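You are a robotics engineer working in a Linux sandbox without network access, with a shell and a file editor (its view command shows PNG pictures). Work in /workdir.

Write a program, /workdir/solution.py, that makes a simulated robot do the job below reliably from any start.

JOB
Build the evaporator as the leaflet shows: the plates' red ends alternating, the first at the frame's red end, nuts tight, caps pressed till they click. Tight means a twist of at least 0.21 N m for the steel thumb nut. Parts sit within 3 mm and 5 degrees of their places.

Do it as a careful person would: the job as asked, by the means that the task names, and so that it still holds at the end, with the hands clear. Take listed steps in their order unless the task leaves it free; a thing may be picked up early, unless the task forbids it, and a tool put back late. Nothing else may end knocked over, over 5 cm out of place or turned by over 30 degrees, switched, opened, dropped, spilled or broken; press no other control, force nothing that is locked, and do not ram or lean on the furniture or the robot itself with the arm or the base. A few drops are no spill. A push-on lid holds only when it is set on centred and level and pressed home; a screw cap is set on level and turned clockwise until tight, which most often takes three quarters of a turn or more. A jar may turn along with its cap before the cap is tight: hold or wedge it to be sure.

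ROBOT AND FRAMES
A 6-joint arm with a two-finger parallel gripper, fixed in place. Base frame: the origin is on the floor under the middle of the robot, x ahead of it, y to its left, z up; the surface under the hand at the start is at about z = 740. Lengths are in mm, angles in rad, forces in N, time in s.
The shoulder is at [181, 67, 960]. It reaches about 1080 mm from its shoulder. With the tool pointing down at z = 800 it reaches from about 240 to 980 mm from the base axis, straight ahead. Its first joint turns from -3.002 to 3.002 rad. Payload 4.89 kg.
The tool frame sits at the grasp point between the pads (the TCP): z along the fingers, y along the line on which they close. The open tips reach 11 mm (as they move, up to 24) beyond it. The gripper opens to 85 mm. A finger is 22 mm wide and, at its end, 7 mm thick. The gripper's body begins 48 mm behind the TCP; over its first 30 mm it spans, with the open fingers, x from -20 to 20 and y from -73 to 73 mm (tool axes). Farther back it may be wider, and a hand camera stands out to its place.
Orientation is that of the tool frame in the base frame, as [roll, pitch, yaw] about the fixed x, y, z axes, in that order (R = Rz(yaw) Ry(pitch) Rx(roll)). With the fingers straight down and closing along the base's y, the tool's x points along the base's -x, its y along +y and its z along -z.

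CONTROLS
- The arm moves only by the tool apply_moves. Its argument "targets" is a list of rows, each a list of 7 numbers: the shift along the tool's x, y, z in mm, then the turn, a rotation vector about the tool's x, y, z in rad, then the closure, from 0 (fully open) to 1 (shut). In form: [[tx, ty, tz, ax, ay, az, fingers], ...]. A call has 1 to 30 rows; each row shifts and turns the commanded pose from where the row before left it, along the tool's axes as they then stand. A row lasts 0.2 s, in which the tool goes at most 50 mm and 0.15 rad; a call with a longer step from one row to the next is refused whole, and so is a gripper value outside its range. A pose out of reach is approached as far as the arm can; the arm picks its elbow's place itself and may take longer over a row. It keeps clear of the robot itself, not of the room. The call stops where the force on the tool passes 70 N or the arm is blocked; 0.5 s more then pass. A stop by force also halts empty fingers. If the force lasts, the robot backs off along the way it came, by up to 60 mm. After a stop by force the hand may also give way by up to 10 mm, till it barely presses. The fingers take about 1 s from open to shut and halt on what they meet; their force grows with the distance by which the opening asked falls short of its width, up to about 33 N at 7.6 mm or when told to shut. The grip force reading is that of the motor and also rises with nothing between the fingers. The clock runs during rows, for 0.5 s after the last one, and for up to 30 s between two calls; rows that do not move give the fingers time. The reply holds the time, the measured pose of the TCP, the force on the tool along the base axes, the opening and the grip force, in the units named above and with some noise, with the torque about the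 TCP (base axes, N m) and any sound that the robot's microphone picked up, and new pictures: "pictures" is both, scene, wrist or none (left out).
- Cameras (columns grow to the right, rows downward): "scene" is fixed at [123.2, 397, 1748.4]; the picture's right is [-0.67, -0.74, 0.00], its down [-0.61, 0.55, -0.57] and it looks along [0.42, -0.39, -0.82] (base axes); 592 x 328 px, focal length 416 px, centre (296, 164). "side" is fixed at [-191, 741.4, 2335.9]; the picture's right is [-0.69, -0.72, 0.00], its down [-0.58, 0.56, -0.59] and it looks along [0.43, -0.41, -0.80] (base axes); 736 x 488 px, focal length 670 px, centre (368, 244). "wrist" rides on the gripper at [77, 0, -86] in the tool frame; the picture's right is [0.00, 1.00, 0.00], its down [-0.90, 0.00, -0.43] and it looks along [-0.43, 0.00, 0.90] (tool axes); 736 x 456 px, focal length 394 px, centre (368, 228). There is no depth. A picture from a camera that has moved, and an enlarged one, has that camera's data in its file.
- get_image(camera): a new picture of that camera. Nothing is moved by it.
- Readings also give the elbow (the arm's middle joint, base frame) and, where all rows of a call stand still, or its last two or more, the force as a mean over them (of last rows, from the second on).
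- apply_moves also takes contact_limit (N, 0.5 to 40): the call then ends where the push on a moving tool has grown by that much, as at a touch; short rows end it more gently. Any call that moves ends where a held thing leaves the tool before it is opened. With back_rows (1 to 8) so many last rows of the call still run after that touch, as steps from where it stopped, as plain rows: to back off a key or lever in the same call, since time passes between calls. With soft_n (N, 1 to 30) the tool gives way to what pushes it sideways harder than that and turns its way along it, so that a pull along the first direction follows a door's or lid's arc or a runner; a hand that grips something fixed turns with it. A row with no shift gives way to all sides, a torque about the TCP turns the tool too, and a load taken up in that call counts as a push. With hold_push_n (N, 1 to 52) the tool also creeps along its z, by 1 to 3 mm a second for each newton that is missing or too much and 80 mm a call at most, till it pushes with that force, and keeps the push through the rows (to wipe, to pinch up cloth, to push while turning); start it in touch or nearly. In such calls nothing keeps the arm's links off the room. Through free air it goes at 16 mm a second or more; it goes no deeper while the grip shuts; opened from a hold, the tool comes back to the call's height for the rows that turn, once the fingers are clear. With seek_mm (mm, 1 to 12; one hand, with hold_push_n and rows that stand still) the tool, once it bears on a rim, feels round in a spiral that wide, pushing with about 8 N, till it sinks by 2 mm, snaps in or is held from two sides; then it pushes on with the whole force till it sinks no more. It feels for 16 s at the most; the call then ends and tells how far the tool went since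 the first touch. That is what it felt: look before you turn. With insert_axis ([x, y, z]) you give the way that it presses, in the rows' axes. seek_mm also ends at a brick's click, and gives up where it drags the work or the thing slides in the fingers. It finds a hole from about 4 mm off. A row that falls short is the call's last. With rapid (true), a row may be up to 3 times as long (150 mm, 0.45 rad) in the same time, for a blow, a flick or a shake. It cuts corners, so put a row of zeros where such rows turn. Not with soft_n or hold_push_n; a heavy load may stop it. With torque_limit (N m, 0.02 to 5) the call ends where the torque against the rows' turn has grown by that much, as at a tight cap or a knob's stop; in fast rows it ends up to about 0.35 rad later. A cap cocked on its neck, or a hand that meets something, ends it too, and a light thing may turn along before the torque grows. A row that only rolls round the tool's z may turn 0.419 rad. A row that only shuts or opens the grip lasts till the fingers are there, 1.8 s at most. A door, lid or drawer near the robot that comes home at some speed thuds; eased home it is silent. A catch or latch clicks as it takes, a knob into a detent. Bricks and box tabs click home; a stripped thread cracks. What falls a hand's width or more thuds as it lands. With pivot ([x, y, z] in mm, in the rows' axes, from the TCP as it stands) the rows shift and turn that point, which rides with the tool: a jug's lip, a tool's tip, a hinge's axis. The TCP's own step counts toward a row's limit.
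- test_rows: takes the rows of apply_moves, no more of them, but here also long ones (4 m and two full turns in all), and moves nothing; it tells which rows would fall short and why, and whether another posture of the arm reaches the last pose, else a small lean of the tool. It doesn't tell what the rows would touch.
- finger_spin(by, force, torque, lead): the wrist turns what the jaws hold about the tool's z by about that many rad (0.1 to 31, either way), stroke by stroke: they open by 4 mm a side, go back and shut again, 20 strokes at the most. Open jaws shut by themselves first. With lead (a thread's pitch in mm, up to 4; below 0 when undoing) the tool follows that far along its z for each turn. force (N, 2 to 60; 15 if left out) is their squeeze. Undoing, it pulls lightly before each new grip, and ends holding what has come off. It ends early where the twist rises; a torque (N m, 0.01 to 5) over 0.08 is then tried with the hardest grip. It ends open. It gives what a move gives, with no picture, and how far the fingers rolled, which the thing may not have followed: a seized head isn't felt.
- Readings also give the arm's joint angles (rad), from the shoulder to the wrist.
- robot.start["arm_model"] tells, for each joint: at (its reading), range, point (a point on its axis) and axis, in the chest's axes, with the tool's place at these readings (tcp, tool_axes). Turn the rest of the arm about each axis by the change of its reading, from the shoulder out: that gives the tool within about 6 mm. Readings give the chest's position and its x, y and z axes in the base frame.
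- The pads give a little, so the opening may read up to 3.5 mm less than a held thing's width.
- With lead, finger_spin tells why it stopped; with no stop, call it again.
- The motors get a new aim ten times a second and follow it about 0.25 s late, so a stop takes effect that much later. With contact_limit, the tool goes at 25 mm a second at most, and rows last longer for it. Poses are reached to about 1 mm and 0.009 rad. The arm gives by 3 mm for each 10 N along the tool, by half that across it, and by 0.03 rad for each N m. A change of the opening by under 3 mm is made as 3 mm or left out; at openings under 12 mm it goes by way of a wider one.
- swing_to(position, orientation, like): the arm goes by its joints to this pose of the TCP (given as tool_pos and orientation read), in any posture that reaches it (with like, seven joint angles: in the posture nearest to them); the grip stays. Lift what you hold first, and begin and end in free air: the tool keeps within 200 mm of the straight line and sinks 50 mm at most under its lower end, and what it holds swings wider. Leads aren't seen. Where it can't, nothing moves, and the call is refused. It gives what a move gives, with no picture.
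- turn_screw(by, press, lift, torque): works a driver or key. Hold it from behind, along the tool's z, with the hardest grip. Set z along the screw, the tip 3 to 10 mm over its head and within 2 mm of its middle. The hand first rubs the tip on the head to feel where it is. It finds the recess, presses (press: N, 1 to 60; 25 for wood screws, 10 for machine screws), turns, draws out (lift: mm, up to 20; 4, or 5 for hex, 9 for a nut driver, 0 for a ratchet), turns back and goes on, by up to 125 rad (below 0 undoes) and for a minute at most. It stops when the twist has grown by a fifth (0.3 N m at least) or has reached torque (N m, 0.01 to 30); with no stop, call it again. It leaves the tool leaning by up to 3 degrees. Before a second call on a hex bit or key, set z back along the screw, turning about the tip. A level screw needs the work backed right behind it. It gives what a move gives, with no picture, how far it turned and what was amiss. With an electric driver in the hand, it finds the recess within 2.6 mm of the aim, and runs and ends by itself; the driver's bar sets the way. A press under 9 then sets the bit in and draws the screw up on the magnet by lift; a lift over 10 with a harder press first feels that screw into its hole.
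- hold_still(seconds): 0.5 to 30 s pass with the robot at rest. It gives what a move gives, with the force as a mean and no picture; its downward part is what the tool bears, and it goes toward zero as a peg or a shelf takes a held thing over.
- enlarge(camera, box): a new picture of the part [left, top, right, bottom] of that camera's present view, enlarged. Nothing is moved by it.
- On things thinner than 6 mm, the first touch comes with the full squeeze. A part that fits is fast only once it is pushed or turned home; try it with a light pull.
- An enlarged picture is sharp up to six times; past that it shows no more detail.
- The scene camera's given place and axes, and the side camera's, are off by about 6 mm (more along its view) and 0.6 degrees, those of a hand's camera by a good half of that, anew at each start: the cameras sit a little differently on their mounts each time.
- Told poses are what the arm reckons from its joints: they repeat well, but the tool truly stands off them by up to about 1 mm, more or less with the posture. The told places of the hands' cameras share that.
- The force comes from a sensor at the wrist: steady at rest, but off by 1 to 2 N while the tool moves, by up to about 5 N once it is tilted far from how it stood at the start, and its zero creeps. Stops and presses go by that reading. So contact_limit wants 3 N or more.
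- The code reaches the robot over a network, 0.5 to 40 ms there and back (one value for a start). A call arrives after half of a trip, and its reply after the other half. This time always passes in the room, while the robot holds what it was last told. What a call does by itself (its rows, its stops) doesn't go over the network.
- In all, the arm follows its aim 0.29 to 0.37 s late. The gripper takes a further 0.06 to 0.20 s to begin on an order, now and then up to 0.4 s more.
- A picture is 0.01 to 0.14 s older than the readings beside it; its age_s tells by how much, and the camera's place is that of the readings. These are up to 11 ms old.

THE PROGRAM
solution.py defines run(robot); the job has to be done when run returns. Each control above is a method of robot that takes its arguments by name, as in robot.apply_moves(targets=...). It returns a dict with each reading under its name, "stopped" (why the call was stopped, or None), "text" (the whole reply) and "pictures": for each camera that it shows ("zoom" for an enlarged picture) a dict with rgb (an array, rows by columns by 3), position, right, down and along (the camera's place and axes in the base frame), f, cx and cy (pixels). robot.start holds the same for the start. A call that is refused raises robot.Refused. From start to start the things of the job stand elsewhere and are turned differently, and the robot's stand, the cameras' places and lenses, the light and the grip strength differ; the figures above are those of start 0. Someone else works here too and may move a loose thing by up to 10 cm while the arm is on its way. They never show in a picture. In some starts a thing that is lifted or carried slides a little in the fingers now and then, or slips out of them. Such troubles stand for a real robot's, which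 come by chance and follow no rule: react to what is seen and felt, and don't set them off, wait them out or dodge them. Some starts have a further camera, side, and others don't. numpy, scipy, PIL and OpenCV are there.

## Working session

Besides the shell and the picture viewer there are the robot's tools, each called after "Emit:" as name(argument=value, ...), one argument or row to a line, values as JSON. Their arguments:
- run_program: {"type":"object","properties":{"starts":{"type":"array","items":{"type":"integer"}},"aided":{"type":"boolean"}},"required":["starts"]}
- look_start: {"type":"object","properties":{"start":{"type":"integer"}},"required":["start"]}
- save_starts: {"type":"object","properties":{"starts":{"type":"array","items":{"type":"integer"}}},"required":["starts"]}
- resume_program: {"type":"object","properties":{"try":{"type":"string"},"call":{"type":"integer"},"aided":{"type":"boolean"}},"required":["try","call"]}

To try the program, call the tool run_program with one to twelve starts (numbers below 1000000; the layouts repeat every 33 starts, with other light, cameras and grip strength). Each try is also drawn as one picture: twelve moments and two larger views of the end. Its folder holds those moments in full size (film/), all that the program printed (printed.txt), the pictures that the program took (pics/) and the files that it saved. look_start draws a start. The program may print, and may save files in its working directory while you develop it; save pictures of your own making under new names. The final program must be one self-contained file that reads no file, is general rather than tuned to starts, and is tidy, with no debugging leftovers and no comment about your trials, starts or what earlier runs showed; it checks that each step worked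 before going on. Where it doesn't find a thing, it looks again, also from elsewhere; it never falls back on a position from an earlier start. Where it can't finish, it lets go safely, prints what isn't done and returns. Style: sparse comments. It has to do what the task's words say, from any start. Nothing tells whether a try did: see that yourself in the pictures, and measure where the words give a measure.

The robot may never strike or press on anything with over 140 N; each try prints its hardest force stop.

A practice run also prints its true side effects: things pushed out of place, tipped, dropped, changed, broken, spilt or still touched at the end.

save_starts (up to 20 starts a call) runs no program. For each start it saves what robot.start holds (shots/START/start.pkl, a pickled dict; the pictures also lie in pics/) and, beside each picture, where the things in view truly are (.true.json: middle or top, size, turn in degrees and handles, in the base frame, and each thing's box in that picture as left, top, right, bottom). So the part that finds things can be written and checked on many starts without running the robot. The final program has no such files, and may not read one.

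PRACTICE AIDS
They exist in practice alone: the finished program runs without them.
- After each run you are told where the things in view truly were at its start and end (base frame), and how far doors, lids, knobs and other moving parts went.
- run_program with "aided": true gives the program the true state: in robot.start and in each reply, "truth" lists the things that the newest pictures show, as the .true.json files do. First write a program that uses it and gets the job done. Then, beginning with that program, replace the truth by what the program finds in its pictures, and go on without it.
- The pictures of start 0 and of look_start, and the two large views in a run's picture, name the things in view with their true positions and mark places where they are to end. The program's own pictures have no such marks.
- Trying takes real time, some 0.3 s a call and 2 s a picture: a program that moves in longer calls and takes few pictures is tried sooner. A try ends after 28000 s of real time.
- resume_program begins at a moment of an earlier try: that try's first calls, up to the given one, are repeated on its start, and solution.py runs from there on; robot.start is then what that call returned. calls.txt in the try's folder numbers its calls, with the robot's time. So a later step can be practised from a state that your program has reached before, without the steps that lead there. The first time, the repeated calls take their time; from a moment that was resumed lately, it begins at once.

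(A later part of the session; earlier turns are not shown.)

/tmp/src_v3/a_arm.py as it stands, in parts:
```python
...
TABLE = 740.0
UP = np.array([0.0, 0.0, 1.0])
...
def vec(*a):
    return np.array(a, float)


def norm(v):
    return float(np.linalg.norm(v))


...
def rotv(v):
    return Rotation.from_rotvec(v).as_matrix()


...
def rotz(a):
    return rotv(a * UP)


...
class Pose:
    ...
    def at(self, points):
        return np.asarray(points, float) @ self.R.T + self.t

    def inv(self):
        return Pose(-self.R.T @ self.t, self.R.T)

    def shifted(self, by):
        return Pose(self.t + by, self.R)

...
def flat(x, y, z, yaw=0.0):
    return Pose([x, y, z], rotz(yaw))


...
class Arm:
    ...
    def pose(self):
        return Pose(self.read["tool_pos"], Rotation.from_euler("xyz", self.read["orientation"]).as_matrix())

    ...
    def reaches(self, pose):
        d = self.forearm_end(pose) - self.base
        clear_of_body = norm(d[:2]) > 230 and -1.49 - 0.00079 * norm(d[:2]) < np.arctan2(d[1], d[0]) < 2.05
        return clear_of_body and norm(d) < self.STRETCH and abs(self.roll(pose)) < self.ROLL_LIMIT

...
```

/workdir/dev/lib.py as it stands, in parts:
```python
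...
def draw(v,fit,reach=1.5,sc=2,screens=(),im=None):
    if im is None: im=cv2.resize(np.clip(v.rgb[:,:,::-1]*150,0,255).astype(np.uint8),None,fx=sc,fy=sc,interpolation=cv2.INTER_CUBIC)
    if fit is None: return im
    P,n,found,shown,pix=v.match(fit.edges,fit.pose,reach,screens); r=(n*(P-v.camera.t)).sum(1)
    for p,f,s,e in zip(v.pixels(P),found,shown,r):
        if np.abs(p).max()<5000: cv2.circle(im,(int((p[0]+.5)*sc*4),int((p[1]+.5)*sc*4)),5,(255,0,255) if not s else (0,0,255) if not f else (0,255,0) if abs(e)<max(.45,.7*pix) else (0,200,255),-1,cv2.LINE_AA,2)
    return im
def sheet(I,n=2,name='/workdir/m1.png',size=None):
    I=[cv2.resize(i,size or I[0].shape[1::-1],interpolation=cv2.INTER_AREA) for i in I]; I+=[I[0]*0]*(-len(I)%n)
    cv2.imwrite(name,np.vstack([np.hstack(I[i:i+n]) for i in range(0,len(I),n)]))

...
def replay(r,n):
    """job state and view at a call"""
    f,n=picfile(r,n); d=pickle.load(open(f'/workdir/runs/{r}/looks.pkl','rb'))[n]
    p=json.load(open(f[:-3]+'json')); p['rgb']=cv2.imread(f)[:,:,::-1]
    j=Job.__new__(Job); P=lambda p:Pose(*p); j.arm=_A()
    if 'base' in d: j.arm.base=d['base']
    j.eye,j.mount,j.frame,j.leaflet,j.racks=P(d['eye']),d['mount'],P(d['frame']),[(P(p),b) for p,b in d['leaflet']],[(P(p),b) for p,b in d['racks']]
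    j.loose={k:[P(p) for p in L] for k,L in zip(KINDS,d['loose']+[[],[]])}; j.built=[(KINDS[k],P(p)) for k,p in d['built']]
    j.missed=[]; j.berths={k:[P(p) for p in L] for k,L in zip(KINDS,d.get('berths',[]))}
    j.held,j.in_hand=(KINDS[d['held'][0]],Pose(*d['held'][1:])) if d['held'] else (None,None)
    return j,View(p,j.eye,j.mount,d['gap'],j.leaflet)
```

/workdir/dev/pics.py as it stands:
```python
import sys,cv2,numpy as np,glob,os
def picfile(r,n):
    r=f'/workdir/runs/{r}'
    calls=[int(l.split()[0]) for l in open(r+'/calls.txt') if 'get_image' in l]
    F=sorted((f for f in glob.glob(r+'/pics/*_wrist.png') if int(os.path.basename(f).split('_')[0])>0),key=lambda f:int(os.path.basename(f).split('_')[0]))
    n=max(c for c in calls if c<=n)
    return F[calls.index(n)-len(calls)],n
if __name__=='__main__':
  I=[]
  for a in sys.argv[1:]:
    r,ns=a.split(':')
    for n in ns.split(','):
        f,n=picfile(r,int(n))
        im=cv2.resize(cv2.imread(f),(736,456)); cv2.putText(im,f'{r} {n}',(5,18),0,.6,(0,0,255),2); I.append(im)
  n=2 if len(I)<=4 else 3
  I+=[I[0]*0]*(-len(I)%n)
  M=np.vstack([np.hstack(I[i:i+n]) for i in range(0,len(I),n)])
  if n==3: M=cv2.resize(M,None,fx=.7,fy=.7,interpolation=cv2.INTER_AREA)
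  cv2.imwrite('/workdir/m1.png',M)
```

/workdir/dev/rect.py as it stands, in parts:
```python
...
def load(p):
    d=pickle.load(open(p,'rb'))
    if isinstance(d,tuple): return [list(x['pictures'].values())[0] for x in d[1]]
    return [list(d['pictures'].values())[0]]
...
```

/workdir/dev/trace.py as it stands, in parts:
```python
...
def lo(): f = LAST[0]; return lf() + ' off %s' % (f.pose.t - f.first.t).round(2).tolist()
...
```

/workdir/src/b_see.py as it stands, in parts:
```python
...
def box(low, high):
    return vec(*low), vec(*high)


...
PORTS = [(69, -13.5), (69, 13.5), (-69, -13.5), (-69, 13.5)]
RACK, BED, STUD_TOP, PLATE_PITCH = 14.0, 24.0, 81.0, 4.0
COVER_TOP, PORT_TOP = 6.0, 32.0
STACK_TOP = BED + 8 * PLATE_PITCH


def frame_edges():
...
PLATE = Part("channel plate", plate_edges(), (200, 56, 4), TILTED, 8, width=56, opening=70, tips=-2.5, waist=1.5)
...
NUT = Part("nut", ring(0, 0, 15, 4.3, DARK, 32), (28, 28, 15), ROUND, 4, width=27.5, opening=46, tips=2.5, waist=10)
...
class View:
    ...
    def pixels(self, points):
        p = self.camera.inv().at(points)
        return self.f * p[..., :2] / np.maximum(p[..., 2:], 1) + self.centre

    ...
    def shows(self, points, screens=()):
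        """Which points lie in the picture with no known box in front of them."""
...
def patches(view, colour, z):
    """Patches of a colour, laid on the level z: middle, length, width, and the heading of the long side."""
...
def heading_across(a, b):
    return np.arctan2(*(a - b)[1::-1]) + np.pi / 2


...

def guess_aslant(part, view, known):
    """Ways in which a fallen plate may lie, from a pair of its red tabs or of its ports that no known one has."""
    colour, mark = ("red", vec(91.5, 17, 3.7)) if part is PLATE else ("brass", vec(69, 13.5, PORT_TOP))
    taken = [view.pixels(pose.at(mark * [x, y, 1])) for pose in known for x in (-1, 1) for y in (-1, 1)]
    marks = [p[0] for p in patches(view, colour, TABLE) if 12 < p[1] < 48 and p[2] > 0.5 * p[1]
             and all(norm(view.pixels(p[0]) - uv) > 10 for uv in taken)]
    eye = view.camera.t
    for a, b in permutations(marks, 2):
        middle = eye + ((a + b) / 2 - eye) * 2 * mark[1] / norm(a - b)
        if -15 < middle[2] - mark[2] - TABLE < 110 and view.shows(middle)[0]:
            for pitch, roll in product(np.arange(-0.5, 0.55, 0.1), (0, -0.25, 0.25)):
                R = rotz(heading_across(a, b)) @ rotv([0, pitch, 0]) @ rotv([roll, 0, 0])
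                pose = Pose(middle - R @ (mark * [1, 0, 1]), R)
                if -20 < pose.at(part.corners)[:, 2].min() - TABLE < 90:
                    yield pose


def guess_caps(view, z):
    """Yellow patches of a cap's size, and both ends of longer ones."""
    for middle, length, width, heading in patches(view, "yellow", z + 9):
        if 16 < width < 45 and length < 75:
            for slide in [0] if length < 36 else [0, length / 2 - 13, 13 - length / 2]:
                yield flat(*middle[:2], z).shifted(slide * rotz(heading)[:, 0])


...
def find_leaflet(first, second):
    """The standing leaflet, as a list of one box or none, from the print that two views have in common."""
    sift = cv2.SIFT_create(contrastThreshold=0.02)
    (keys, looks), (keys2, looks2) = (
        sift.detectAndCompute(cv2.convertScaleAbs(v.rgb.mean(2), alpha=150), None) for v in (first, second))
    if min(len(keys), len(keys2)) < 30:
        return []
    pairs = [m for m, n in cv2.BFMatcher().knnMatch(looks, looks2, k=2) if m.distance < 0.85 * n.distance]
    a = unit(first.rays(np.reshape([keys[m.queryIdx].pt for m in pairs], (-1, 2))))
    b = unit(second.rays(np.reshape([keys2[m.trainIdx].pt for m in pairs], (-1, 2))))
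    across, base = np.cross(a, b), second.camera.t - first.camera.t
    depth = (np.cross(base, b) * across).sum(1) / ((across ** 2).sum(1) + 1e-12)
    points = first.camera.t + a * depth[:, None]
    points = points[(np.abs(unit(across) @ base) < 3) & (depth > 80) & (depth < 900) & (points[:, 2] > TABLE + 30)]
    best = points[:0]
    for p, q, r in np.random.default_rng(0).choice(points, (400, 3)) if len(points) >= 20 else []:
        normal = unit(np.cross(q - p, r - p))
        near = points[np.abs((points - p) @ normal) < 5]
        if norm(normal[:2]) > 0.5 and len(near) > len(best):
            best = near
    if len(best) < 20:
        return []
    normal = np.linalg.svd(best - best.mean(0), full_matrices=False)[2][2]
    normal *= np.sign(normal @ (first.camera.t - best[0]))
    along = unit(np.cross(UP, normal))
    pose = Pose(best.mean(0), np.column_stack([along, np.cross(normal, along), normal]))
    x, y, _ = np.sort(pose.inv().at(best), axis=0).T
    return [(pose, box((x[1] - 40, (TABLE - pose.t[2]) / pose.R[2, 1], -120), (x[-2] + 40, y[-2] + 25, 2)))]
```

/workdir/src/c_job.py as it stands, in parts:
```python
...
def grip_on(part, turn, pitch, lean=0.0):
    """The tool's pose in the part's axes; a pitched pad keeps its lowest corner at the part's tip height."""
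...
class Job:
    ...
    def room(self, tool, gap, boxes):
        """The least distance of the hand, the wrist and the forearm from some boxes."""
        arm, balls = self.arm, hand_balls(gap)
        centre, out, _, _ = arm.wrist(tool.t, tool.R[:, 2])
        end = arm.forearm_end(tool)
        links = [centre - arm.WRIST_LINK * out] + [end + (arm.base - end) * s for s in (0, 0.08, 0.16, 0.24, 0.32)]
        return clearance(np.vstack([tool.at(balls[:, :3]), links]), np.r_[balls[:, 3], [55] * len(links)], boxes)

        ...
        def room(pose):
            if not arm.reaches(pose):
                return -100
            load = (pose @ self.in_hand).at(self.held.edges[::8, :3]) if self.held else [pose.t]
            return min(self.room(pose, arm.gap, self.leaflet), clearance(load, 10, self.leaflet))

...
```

```bash
cd /workdir && sed -n '/STEP cap 1/,/^\[86[0-9] /p' runs/023_start17/log.txt | grep -v "frame True" | cut -c1-230 | head -40; python dev/pics.py 023_start17:735,738,746,750,758,770
```

```text
[726 1086.9s] STEP cap 1
[726 1086.9s]  take cap [ 136.3 -704.8  740. ] y-0.0 tilt0.0
[735 1097.2s]    held True share 1.00 n 21 firm 4 z 740.1 moved [0.44, -0.21, -0.0] [0. 0. 0.] gap 21.2
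[736 1099.1s]  take -> True share 1.00 n 21 firm 4 z 740.1 gap 21.2 lean 0.00 roll 0.05
[738 1101.7s]    held True share 1.00 n 21 firm 4 z 849.5 moved [0.05, -0.02, -0.17] [0. 0. 0.] gap 21.2
[738 1101.7s]    post share 0.97 n 31 firm 15 z 740.0 off [-0.87, 0.84, 0.0]
[742 1106.9s]    ! {'contact_limit': 5} [487.2, -582.4, 856.6] F [1.6, 1.0, 0.2] gap 21.2 stopped in row 5: the force on the tool changed by as much a {}
[743 1111.0s]    ! {'hold_push_n': 8, 'seek_mm': 4} [487.7, -582.2, 843.4] F [-0.4, 0.1, -0.6] gap 21.2 stopped in row 2: it sank and bears again, or is held from t {'heard': 'snap'}
[743 1111.0s]  placed: over by [0.7 0.2 0.3] F [1.1 0.9 6.3]
[744 1113.8s]    ! {'contact_limit': 17} [487.6, -582.3, 843.4] F [-0.1, 0.5, 0.9] gap 21.2 stopped in row 11: the force on the tool changed by as much  {}
[747 1116.4s]  seated True share 1.00 n 48 firm 20 z 810.5 [-0.1 -1.3 -0. ] r[-0.  0.  0.]
[747 1116.4s]  sounds ['snap']
[747 1116.4s] STEP cap 2
[747 1116.4s]  take cap [ 203.7 -772.1  740. ] y-0.0 tilt0.0
[756 1126.0s]    held True share 1.00 n 21 firm 4 z 739.9 moved [0.74, -0.7, -0.0] [ 0.  0. -0.] gap 21.2
[757 1127.9s]  take -> True share 1.00 n 21 firm 4 z 739.9 gap 21.2 lean 0.00 roll 0.01
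[759 1131.5s]    held False share 0.00 n 0 firm 0 z 849.3 moved [0.0, 0.0, 0.0] [0. 0. 0.] gap 19.1
[768 1150.3s] PUT ASIDE at [ 400.5 -409.2  874.3]
[778 1170.4s]    ! {} [326.7, -298.0, 1059.2] F [0.5, 0.3, 0.9] gap 85.0  {'heard': 'thud'}
[780 1172.8s]    ! {} [522.9, -277.9, 1059.7] F [0.1, 0.0, 0.7] gap 85.0  {'heard': 'thud, thud, thud'}
[795 1190.9s] SEARCHED cap 27 [('cap', '[ 317. -912.  740.] y-0.0 tilt0.0'), ('cap', '[  89.2 -784.4  740. ] y-0.0 tilt0.0')]
[795 1190.9s]  take cap [  89.2 -784.4  740. ] y-0.0 tilt0.0
[804 1200.6s]    held True share 1.00 n 21 firm 4 z 740.3 moved [0.62, -0.15, -0.0] [-0.  0.  0.] gap 21.2
[805 1202.5s]  take -> True share 1.00 n 21 firm 4 z 740.3 gap 21.2 lean 0.00 roll -0.01
[807 1206.5s]    held True share 1.00 n 21 firm 4 z 849.7 moved [0.05, -0.03, -0.08] [ 0.  0. -0.] gap 21.2
[807 1206.5s]    post share 1.00 n 32 firm 16 z 740.0 off [-1.0, 0.85, 0.0]
[810 1212.1s]    ! {'contact_limit': 5} [504.9, -602.6, 844.9] F [0.6, -0.2, 2.0] gap 21.2 stopped in row 8: the force on the tool changed by as much a {}
[810 1212.1s]  placed: over by [-0.1  0.2  1.6] F [ 0.6 -0.2  2. ]
[811 1214.9s]    ! {'contact_limit': 17} [505.5, -602.5, 843.6] F [0.4, -0.4, 1.8] gap 21.2 stopped in row 12: the force on the tool changed by as much  {'heard': 'snap'}
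[814 1217.6s]  seated True share 0.81 n 39 firm 13 z 810.5 [ 0.3 -1.5  0. ] r[-0.  0.  0.]
[814 1217.6s]  sounds ['thud', 'thud, thud, thud', 'snap']
[814 1217.6s] STEP cap 3
[822 1235.6s]    ! {} [-43.9, -675.0, 1059.6] F [0.3, 0.7, 0.3] gap 85.3  {'out of reach, approached as far as the arm can': "row 14 (row 14: the arm would meet the robot's body; short by 13.0 mm and 0.017 rad)"}
[843 1258.4s] SEARCHED cap 29 [('cap', '[ 318.4 -912.3  740. ] y-0.0 tilt0.0')]
[843 1258.4s]  take cap [ 318.4 -912.3  740. ] y-0.0 tilt0.0
[854 1270.9s]    held True share 0.97 n 33 firm 10 z 740.2 moved [0.42, 0.03, -0.0] [0. 0. 0.] gap 21.6
[855 1272.8s]  take -> True share 0.97 n 33 firm 10 z 740.2 gap 21.6 lean 0.20 roll -0.01
[857 1276.0s]    held True share 0.97 n 33 firm 10 z 850.5 moved [0.04, -0.01, -0.08] [0. 0. 0.] gap 21.6
[857 1276.0s]    post share 1.00 n 32 firm 15 z 740.0 off [-0.89, 0.55, 0.0]
[860 1280.2s]    ! {'contact_limit': 5} [588.8, -489.1, 859.3] F [0.1, 0.3, 0.7] gap 21.6 stopped in row 5: the force on the tool changed by as much a {}
```

View /workdir/m1.png

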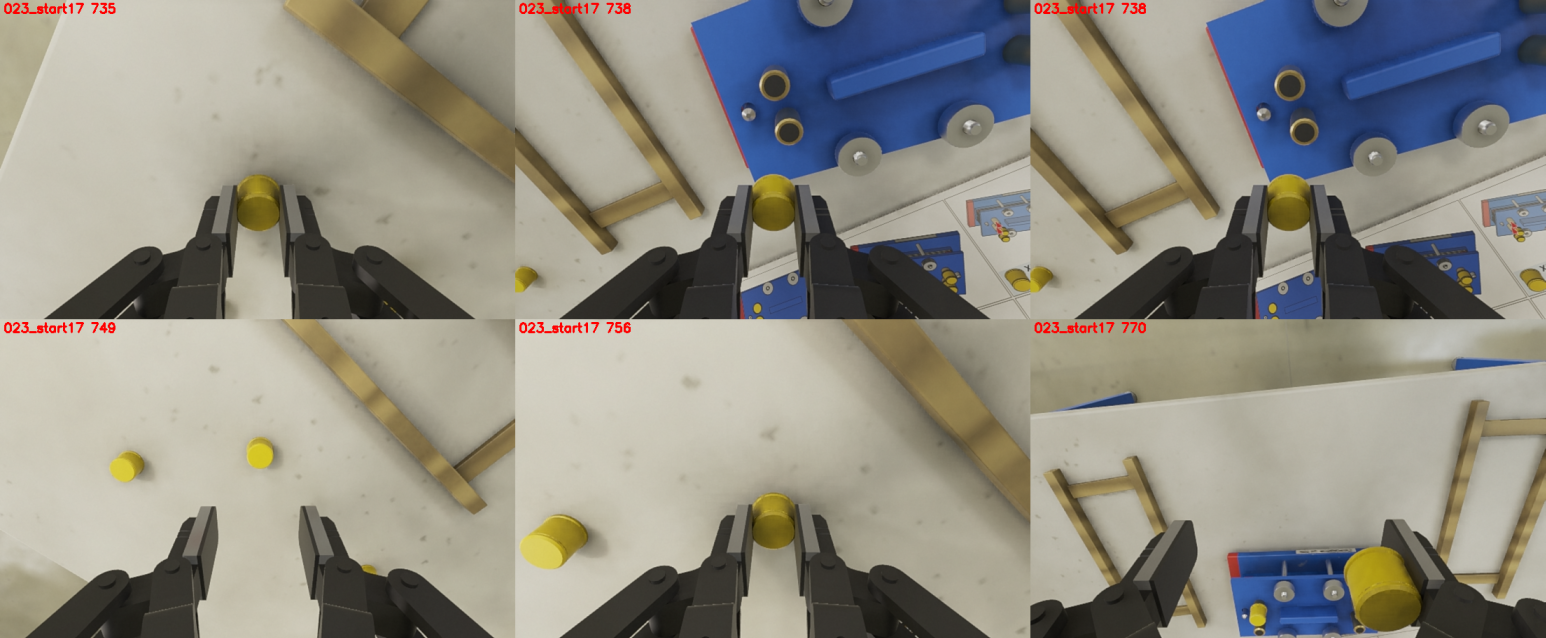

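```bash
cd /workdir && python dev/pics.py 023_start17:759,772,774,778; sed -n 757,770p runs/023_start17/calls.txt
```

```text
757 1127.9 s apply_moves
758 1131.5 s apply_moves
759 1131.5 s get_image
760 1133.5 s apply_moves
761 1134.5 s apply_moves
762 1137.6 s apply_moves
763 1141.7 s apply_moves
764 1142.7 s apply_moves
765 1145.4 s apply_moves
766 1147.2 s apply_moves
767 1148.5 s apply_moves
768 1150.3 s apply_moves
769 1153.4 s apply_moves
770 1153.4 s get_image
```

View /workdir/m1.png

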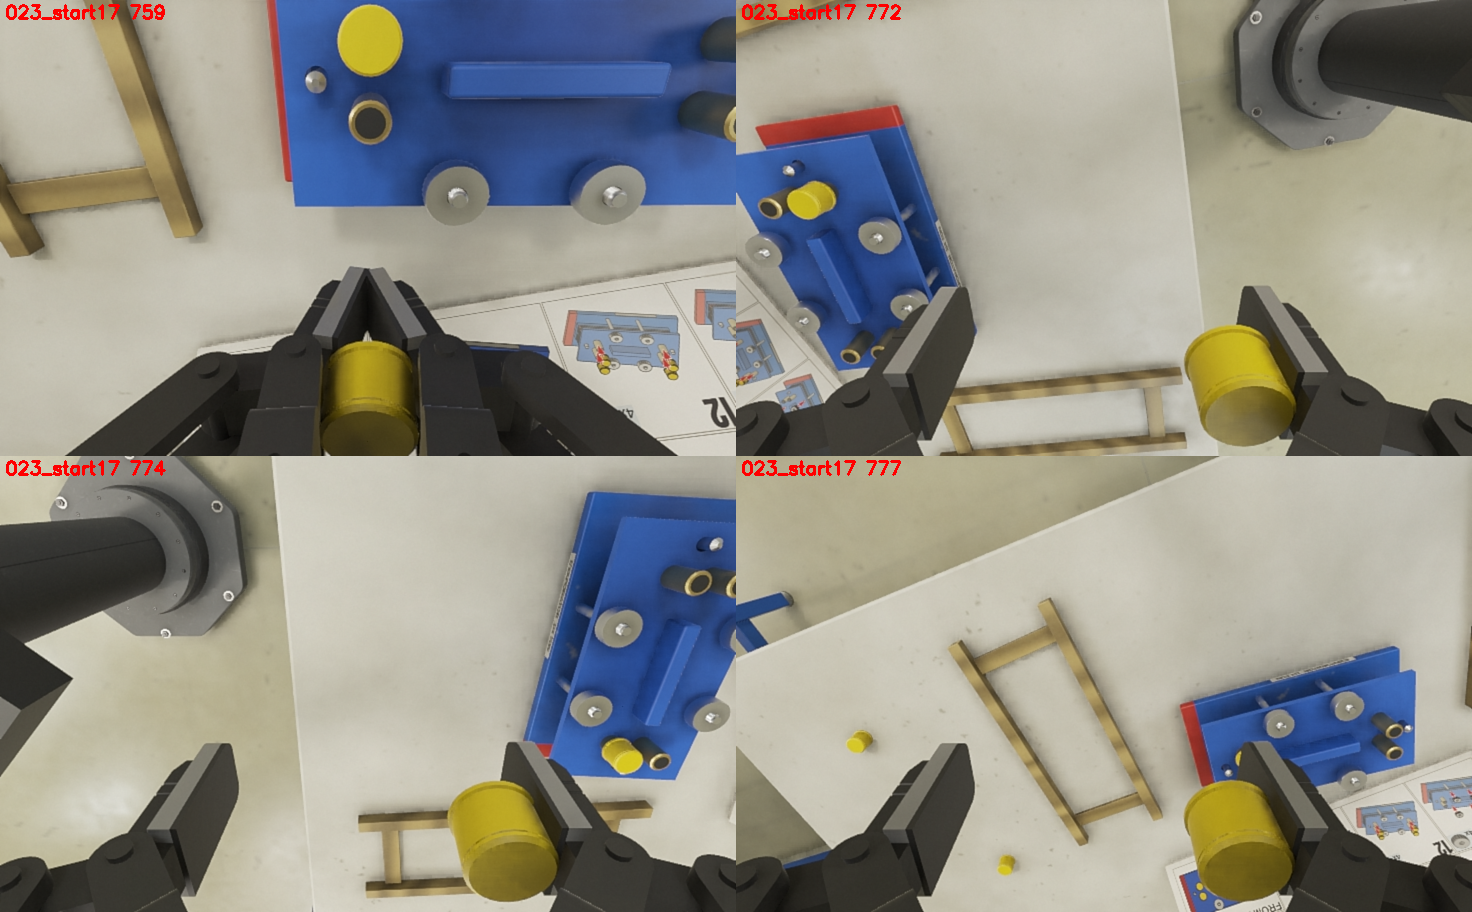

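```bash
cd /workdir && grep BEGIN -A1 runs/023_start22/log.txt | cut -c1-200; sed -n '/STEP nut 4/,/^\[51[0-9] /p' runs/023_start22/log.txt | cut -c1-230 | head -20; echo; sed -n '/^\[4[0-9] /,/^\[7[0-9] /p' runs/023_start21/log.txt | cut -c1-150 | head -16; python dev/pics.py 023_start22:482,484,486,488 023_start21:46,53,156,162,183,263,274,244
```

```text
[31 37.5s] BEGIN mount [ 1.1 -1.4  3.3] [0.33, 0.05, -0.17] frame [ 583.4 -528.2  740. ] y-137.6 tilt0.0 leaflet 1 [8, 1, 3, 4, 0, 0]
[31 37.5s]    nut [(794, -23, 734), (889, -116, 837), (743, -93, 688)]
[472 692.6s] STEP nut 4
[472 692.6s]  take nut [ 985.2 -386.8  740. ] y-0.0 tilt0.0
[482 709.1s]  take -> False share 0.00 n 0 firm 0 z 740.0 gap 45.6 lean 0.80 roll -2.40
[484 713.6s] SEARCHED nut 2 [('nut', '[1021.4 -432.9  740. ] y-0.0 tilt0.0')]
[486 719.6s] SEARCHED nut 2 [('nut', '[1021.2 -432.7  740. ] y-0.0 tilt0.0')]
[488 725.1s] SEARCHED nut 2 [('nut', '[1021.4 -433.   740. ] y0.0 tilt0.0'), ('lying nut', '[ 806.7 -364.9  740. ] y145.5 tilt0.0'), ('lying nut', '[ 894.6 -400.4  740. ] y141.0 tilt0.0')]
[488 725.1s]  take lying nut [ 806.7 -364.9  740. ] y145.5 tilt0.0
[490 730.9s]  take -> False share 0.55 n 24 firm 8 z 740.0 gap 35.7 lean 0.09 roll -0.01
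[496 752.9s] SEARCHED nut 6 [('nut', '[1021.1 -433.3  740. ] y-0.0 tilt0.0'), ('lying nut', '[ 632.6 -410.9  740. ] y-130.7 tilt0.0')]
[496 752.9s]  take lying nut [ 632.6 -410.9  740. ] y-130.7 tilt0.0
[507 775.6s]    ! {'contact_limit': 6} [628.7, -412.8, 791.9] F [-0.1, 2.3, 2.6] gap 40.5 stopped in row 6: the force on the tool changed by as much a {}
[509 778.2s]  take -> False share 0.25 n 11 firm 3 z 740.0 gap 36.4 lean 0.30 roll -1.44
[513 788.1s] SEARCHED nut 4 [('lying nut', '[ 699.  -319.2  740. ] y50.5 tilt0.0')]

[43 60.9s]    held True share 1.00 n 98 firm 17 z 753.8 moved [-0.08, -0.07, -0.16] [-0.1 -0.1  0. ] gap 56.0
[44 62.6s]  take -> True share 1.00 n 98 firm 17 z 753.8 gap 56.0 lean 0.01 roll -1.27
[46 65.1s]    held True share 0.98 n 96 firm 17 z 852.3 moved [-0.07, 0.01, -0.08] [-0.6  0.1 -0. ] gap 56.0
[46 65.1s]    frame False share 0.25 n 11 firm 4 z 739.9 off [-3.61, -0.48, -0.08] moved [0.0, 0.0] 0.0
[46 65.1s] FIND FRAME
[49 71.6s]    frame False share 0.51 n 65 firm 21 z 739.5 off [0.84, -0.44, -0.51] moved [0.0, 0.0] 0.0
[51 77.0s]    frame True share 0.74 n 109 firm 33 z 739.6 off [0.14, -0.36, -0.37] moved [0.06, 0.38] 0.1
[53 78.8s]    held True share 0.97 n 95 firm 14 z 852.7 moved [-0.01, 0.0, -0.0] [-0.1 -0.  -0. ] gap 56.0
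[53 78.8s]    frame False share 0.37 n 13 firm 4 z 740.0 off [-4.24, -2.91, 0.02] moved [0.0, 0.0] -0.0
[53 78.8s] FIND FRAME
[56 85.3s]    frame False share 0.52 n 84 firm 22 z 739.0 off [0.58, -0.79, -1.05] moved [0.0, 0.0] -0.0
[58 90.7s]    frame True share 0.76 n 112 firm 36 z 739.4 off [-0.1, -0.2, -0.56] moved [0.18, 0.12] -0.05
[60 92.5s]    held True share 0.97 n 95 firm 16 z 852.1 moved [-0.0, -0.0, 0.01] [ 0.1  0.  -0. ] gap 56.0
[60 92.5s]    frame False share 0.27 n 11 firm 4 z 740.1 off [-3.79, -2.66, 0.05] moved [0.0, 0.0] -0.0
[60 92.5s] FIND FRAME
[63 99.0s]    frame True share 0.56 n 81 firm 23 z 739.3 off [0.88, -0.16, -0.66] moved [0.0, 0.0] -0.0
```

View /workdir/m1.png

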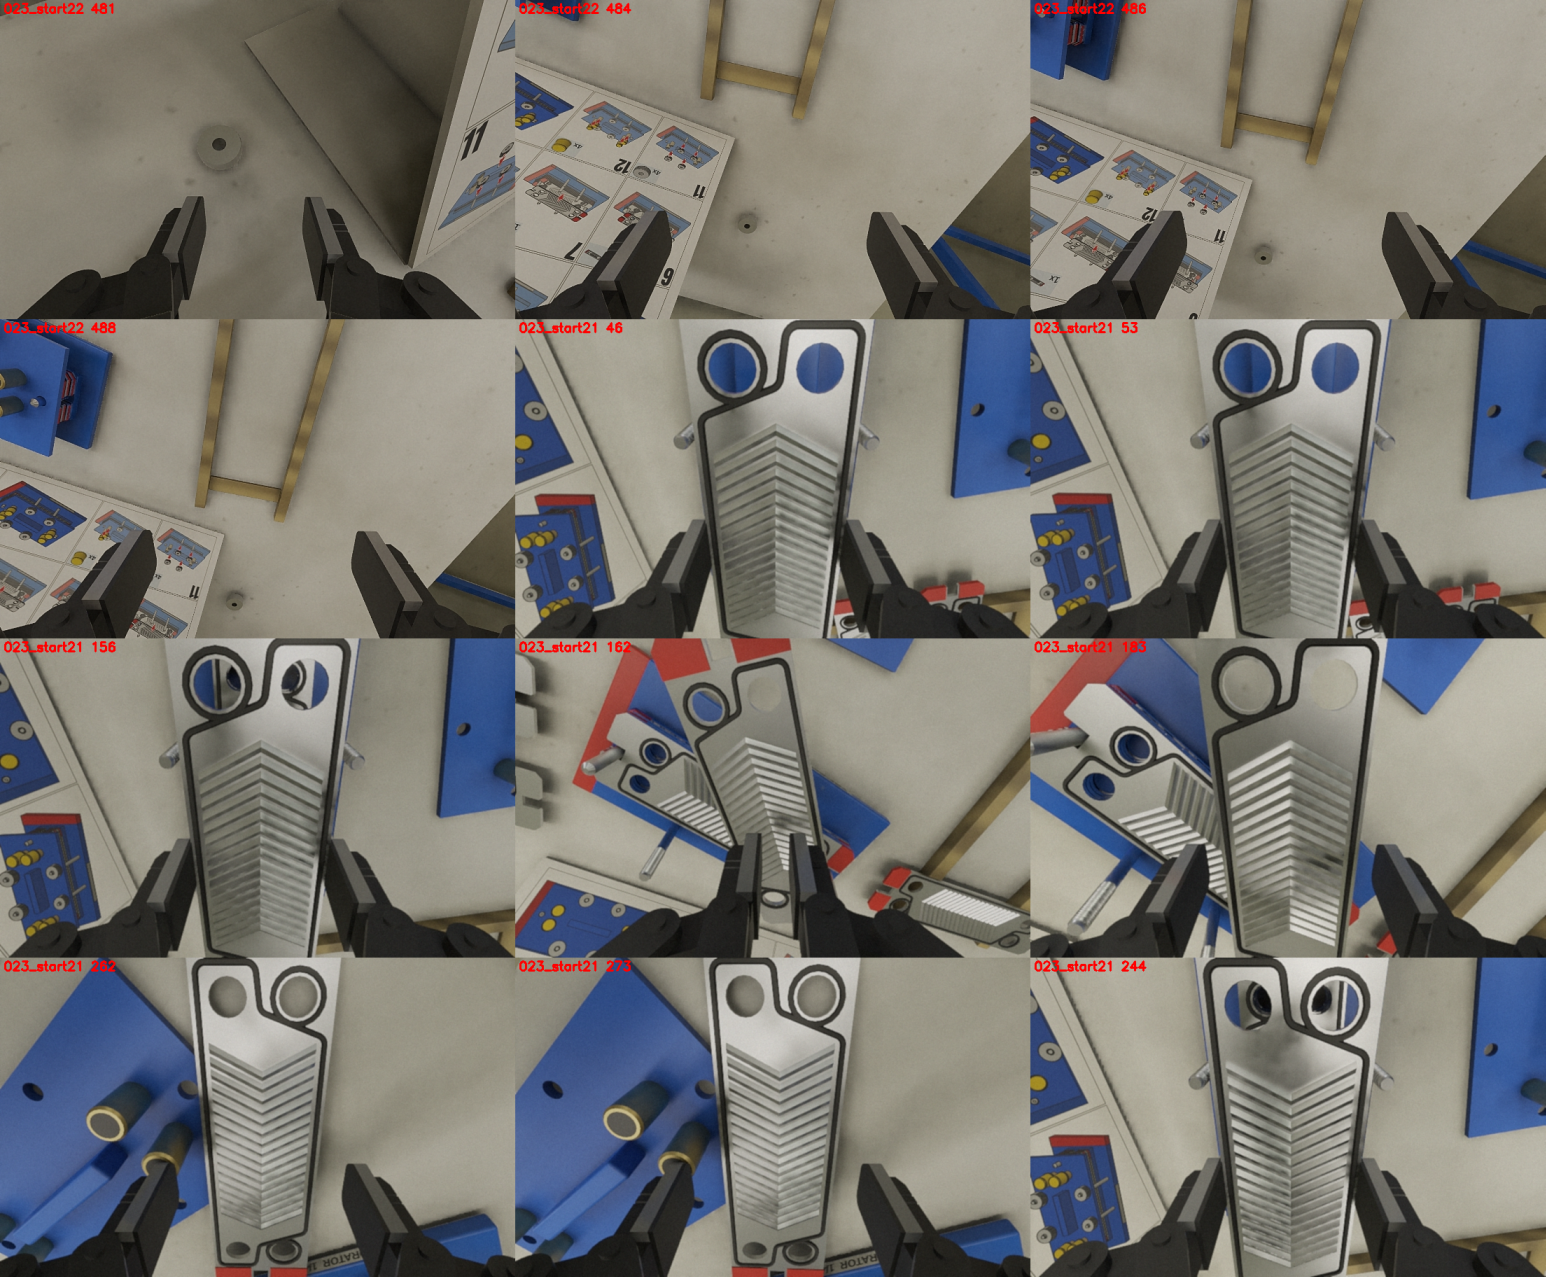

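```bash
cd /workdir && cat > dev/r2.py <<'E'
from lib import *
j,v=replay('023_start22',488)
print(j.arm.base); L,(lo,hi)=j.leaflet[0]; print(L.t,L.R.T,lo,hi)
nut=flat(1021.2,-433,740); print('nut in leaflet',L.inv().at(nut.t),'r',norm((nut.t-j.arm.base)[:2]))
for pitch in (0,.1,-.1,.2,-.2,-.3,-.4,-.5,-.6,-.7,-.8,-.9):
    o=[]
    for turn in np.arange(0,6.28,.131):
        t=nut@grip_on(NUT,turn,pitch)
        if j.arm.reaches(t) and j.arm.reaches(t.shifted(32*UP)): o.append((round(min(j.room(t.shifted(u*UP),46,j.leaflet) for u in (0,40))),round(turn,2)))
    print(pitch,sorted(o)[-2:])
I=[]
for n in 481,488,498,500:
    j,v=replay('023_start22',n); im=draw(v,None,sc=1)
    C=np.array(list(product(*zip(lo,hi)))); P=v.pixels(L.at(C))
    for a in range(8):
        for b in range(a):
            if (C[a]!=C[b]).sum()==1:
                Q=L.at(C[a]+np.outer(np.linspace(0,1,60),C[b]-C[a])); Q=Q[v.camera.inv().at(Q)[:,2]>20]
                for p in v.pixels(Q): cv2.circle(im,tuple(int(x) for x in p),1,(0,0,255) if C[a][2]>0 and C[b][2]>0 else (0,255,0),-1)
    I.append(im)
sheet(I,2)
E
python dev/r2.py
```

```text
[ 60.2    0.22 959.8 ]
[ 802.9  -598.88  880.35] [[-0.7  -0.72  0.  ]
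 [ 0.36 -0.35  0.87]
 [-0.62  0.6   0.5 ]] [-243.12 -161.88 -120.  ] [234.44 165.9    2.  ]
nut in leaflet [-271.06 -101.14 -105.67] r 1054.1366297477762
0 []
0.1 []
-0.1 []
0.2 []
-0.2 []
-0.3 []
-0.4 []
-0.5 []
-0.6 []
-0.7 [(-65, 3.01), (-63, 2.88)]
-0.8 [(-65, 2.88), (-43, 2.36)]
-0.9 [(-68, 2.88), (-43, 2.36)]
```

View /workdir/m1.png

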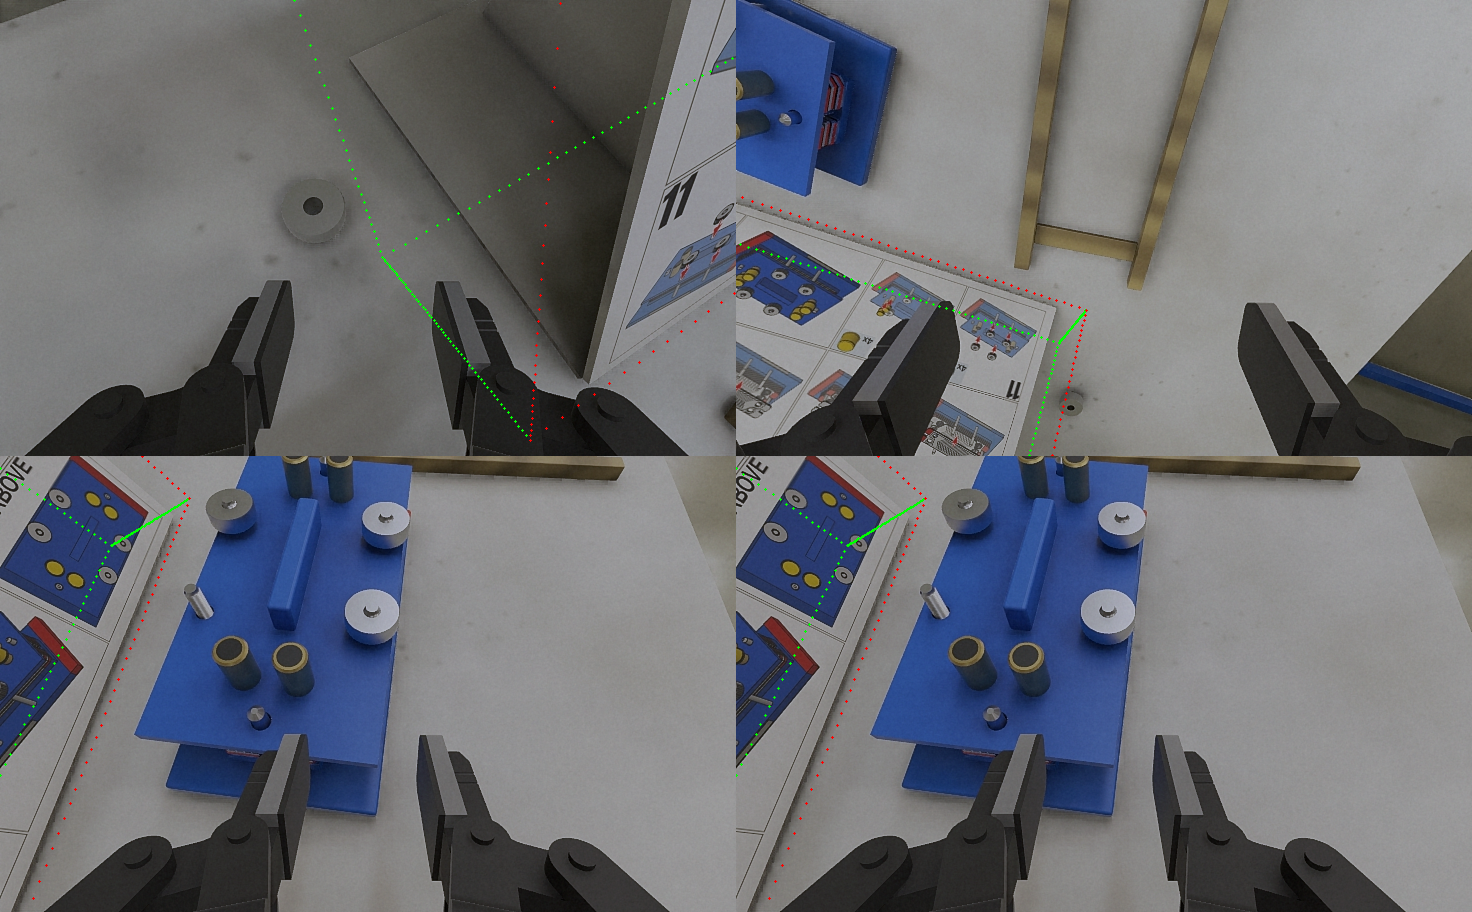

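```bash
cd /workdir && cat > dev/r3.py <<'E'
from lib import *
o=[]
for r in sorted(glob.glob('/workdir/runs/02[123]*')):
    K=pickle.load(open(r+'/looks.pkl','rb')); d=K[max(K)]; (t,R),(lo,hi)=d['leaflet'][0]
    o.append((round(hi[0]-lo[0]-80),round(hi[1]-lo[1]-25)))
print(o)
j,v=replay('023_start22',488)
L,(lo,hi)=j.leaflet[0]; lo[0]+=22; hi[0]-=22
nut=flat(1021.2,-433,740)
for pitch in (-.7,-.8,-.9,-1,-1.1,-1.2):
    o=[]
    for turn in np.arange(0,6.28,.131):
        t=nut@grip_on(NUT,turn,pitch)
        if j.arm.reaches(t) and j.arm.reaches(t.shifted(32*UP)): o.append((round(min(j.room(t.shifted(u*UP),46,j.leaflet) for u in (0,40))),round(turn,2),round(j.room(t.shifted(100*UP),46,j.leaflet))))
    print(pitch,sorted(o)[-3:])
E
python dev/r3.py;  sed -n '/^\[35[0-9] /,/^\[37[0-9] /p' runs/023_start8/log.txt | cut -c1-170 | head -12; grep -h -B2 "take -> False" runs/023_start{17,18,24}/log.txt | cut -c1-150
```

```text
[(406, 299), (385, 302), (366, 303), (366, 303), (391, 303), (395, 303), (394, 305), (423, 299), (408, 306), (417, 300), (380, 299), (389, 303), (388, 302), (398, 303), (387, 301), (393, 301), (387, 303), (387, 303)]
-0.7 [(-43, 3.01, -35), (-41, 2.88, -27)]
-0.8 [(-46, 3.01, -33), (-43, 2.88, -25), (-21, 2.36, -3)]
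-0.9 [(-49, 3.01, -33), (-46, 2.88, -25), (-21, 2.36, -3)]
-1 [(-54, 3.14, -42), (-52, 3.01, -33), (-48, 2.88, -25)]
-1.1 [(-56, 3.14, -44), (-53, 3.01, -35), (-49, 2.88, -26)]
-1.2 [(-54, 3.01, -38)]
[354 527.8s]    stroke [0.0, 0.0] to 1.89 [0.02] F 0.0
[359 539.0s]    stroke [0.0, 0.0] to 1.90 [0.0] F 0.7
[360 540.2s] STEP nut 3
[360 540.2s]  take nut [ 853.2 -215.1  740. ] y0.0 tilt0.0
[362 544.8s]  take -> False share 0.00 n 0 firm 0 z 740.0 gap 45.6 lean 0.01 roll -0.04
[362 544.8s]  take nut [ 874.7 -227.4  740. ] y-0.0 tilt0.0
[369 551.7s]  take -> False share 0.00 n 0 firm 0 z 740.0 gap 45.6 lean 0.00 roll -0.05
[371 553.2s] SEARCHED nut 2 [('nut', '[ 843.9 -501.9  740. ] y0.0 tilt0.0'), ('nut', '[ 927.4 -190.9  740. ] y0.0 tilt0.0')]
[227 313.6s] STEP nut 1
[227 313.6s]  take nut [ 241.7 -524.1  740. ] y-0.0 tilt0.0
[229 316.1s]  take -> False share 0.41 n 13 firm 6 z 740.0 gap 45.7 lean 0.01 roll 0.22
--
[309 434.2s] STEP nut 2
[309 434.2s]  take nut [ 769.  -304.2  740. ] y-0.0 tilt0.0
[311 439.4s]  take -> False share 0.00 n 0 firm 0 z 740.0 gap 45.5 lean 0.01 roll -0.58
--
[283 422.1s] STEP nut 2
[283 422.1s]  take nut [ 875.6 -140.2  740. ] y0.0 tilt0.0
[285 426.6s]  take -> False share 0.00 n 0 firm 0 z 740.0 gap 45.9 lean 0.00 roll 0.06
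```

```bash
cd /workdir && python - <<'E'
def sub(f,a,b):
    s=open(f).read(); assert s.count(a)==1,(f,a,s.count(a)); open(f,'w').write(s.replace(a,b))
B='src/b_see.py'; C='src/c_job.py'
sub(B,"RACK, BED, STUD_TOP, PLATE_PITCH = 14.0, 24.0, 81.0, 4.0","RACK, BED, PIN_TOP, STUD_TOP, PLATE_PITCH = 14.0, 24.0, 70.0, 81.0, 4.0")
sub(B,'''    return [(pose, box((x[1] - 40, (TABLE - pose.t[2]) / pose.R[2, 1], -120), (x[-2] + 40, y[-2] + 25, 2)))]''',
'''    margin = np.clip(LEAFLET_WIDTH - (x[-2] - x[1]), 20, 60)
    return [(pose, box((x[1] - margin, (TABLE - pose.t[2]) / pose.R[2, 1], -120), (x[-2] + margin, y[-2] + 25, 2)))]''')
sub(B,"STACK_TOP = BED + 8 * PLATE_PITCH\n","STACK_TOP = BED + 8 * PLATE_PITCH\nLEAFLET_WIDTH = 425.0\n")
s=open(B).read()
i=s.index('def guess_aslant'); k=s.index('def guess_caps')
s=s[:i]+'''def guess_aslant(part, view, known):
    """Ways in which a fallen plate may lie, from a pair of its red tabs or of its ports that no known one has."""
    colour, mark = ("red", vec(91.5, 17, 3.7)) if part is PLATE else ("brass", vec(69, 13.5, PORT_TOP))
    taken = [view.pixels(pose.at(mark * [x, y, 1])) for pose in known for x in (-1, 1) for y in (-1, 1)]
    marks = [p[0] for p in patches(view, colour, TABLE) if 12 < p[1] < 52 and p[2] > 0.35 * p[1]
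             and all(norm(view.pixels(p[0]) - uv) > 8 for uv in taken)]
    eye = view.camera.t
    for (a, b), roll in product(permutations(marks, 2), (0, -0.3, 0.3, -0.6, 0.6, -0.9, 0.9)):
        ray, rise = (a + b) / 2 - eye, 2 * mark[1] * np.sin(roll)
        apart, drift = a - b, ray * rise / ray[2]
        middle = eye + ray * max(np.roots([apart @ apart, 2 * apart @ drift, drift @ drift - 4 * mark[1] ** 2]).real)
        across = apart * norm(middle - eye) / norm(ray) + drift
        if -15 < middle[2] - mark[2] - TABLE < 120 and view.shows(middle)[0]:
            for pitch in np.arange(-0.5, 0.55, 0.1):
                R = rotz(heading_across(0 * across, across) + np.pi) @ rotv([0, 0, 0])
                yield None


'''+s[k:]
E
grep -n "heading_across" src/*.py
```

```text
src/b_see.py:280:def heading_across(a, b):
src/b_see.py:297:                yield flat(*(a + b)[:2] / 2, z, heading_across(a, b)) @ Pose([-91.5, 0, 0])
src/b_see.py:318:                R = rotz(heading_across(a, b)) @ rotv([0, pitch, 0]) @ rotv([roll, 0, 0])
```

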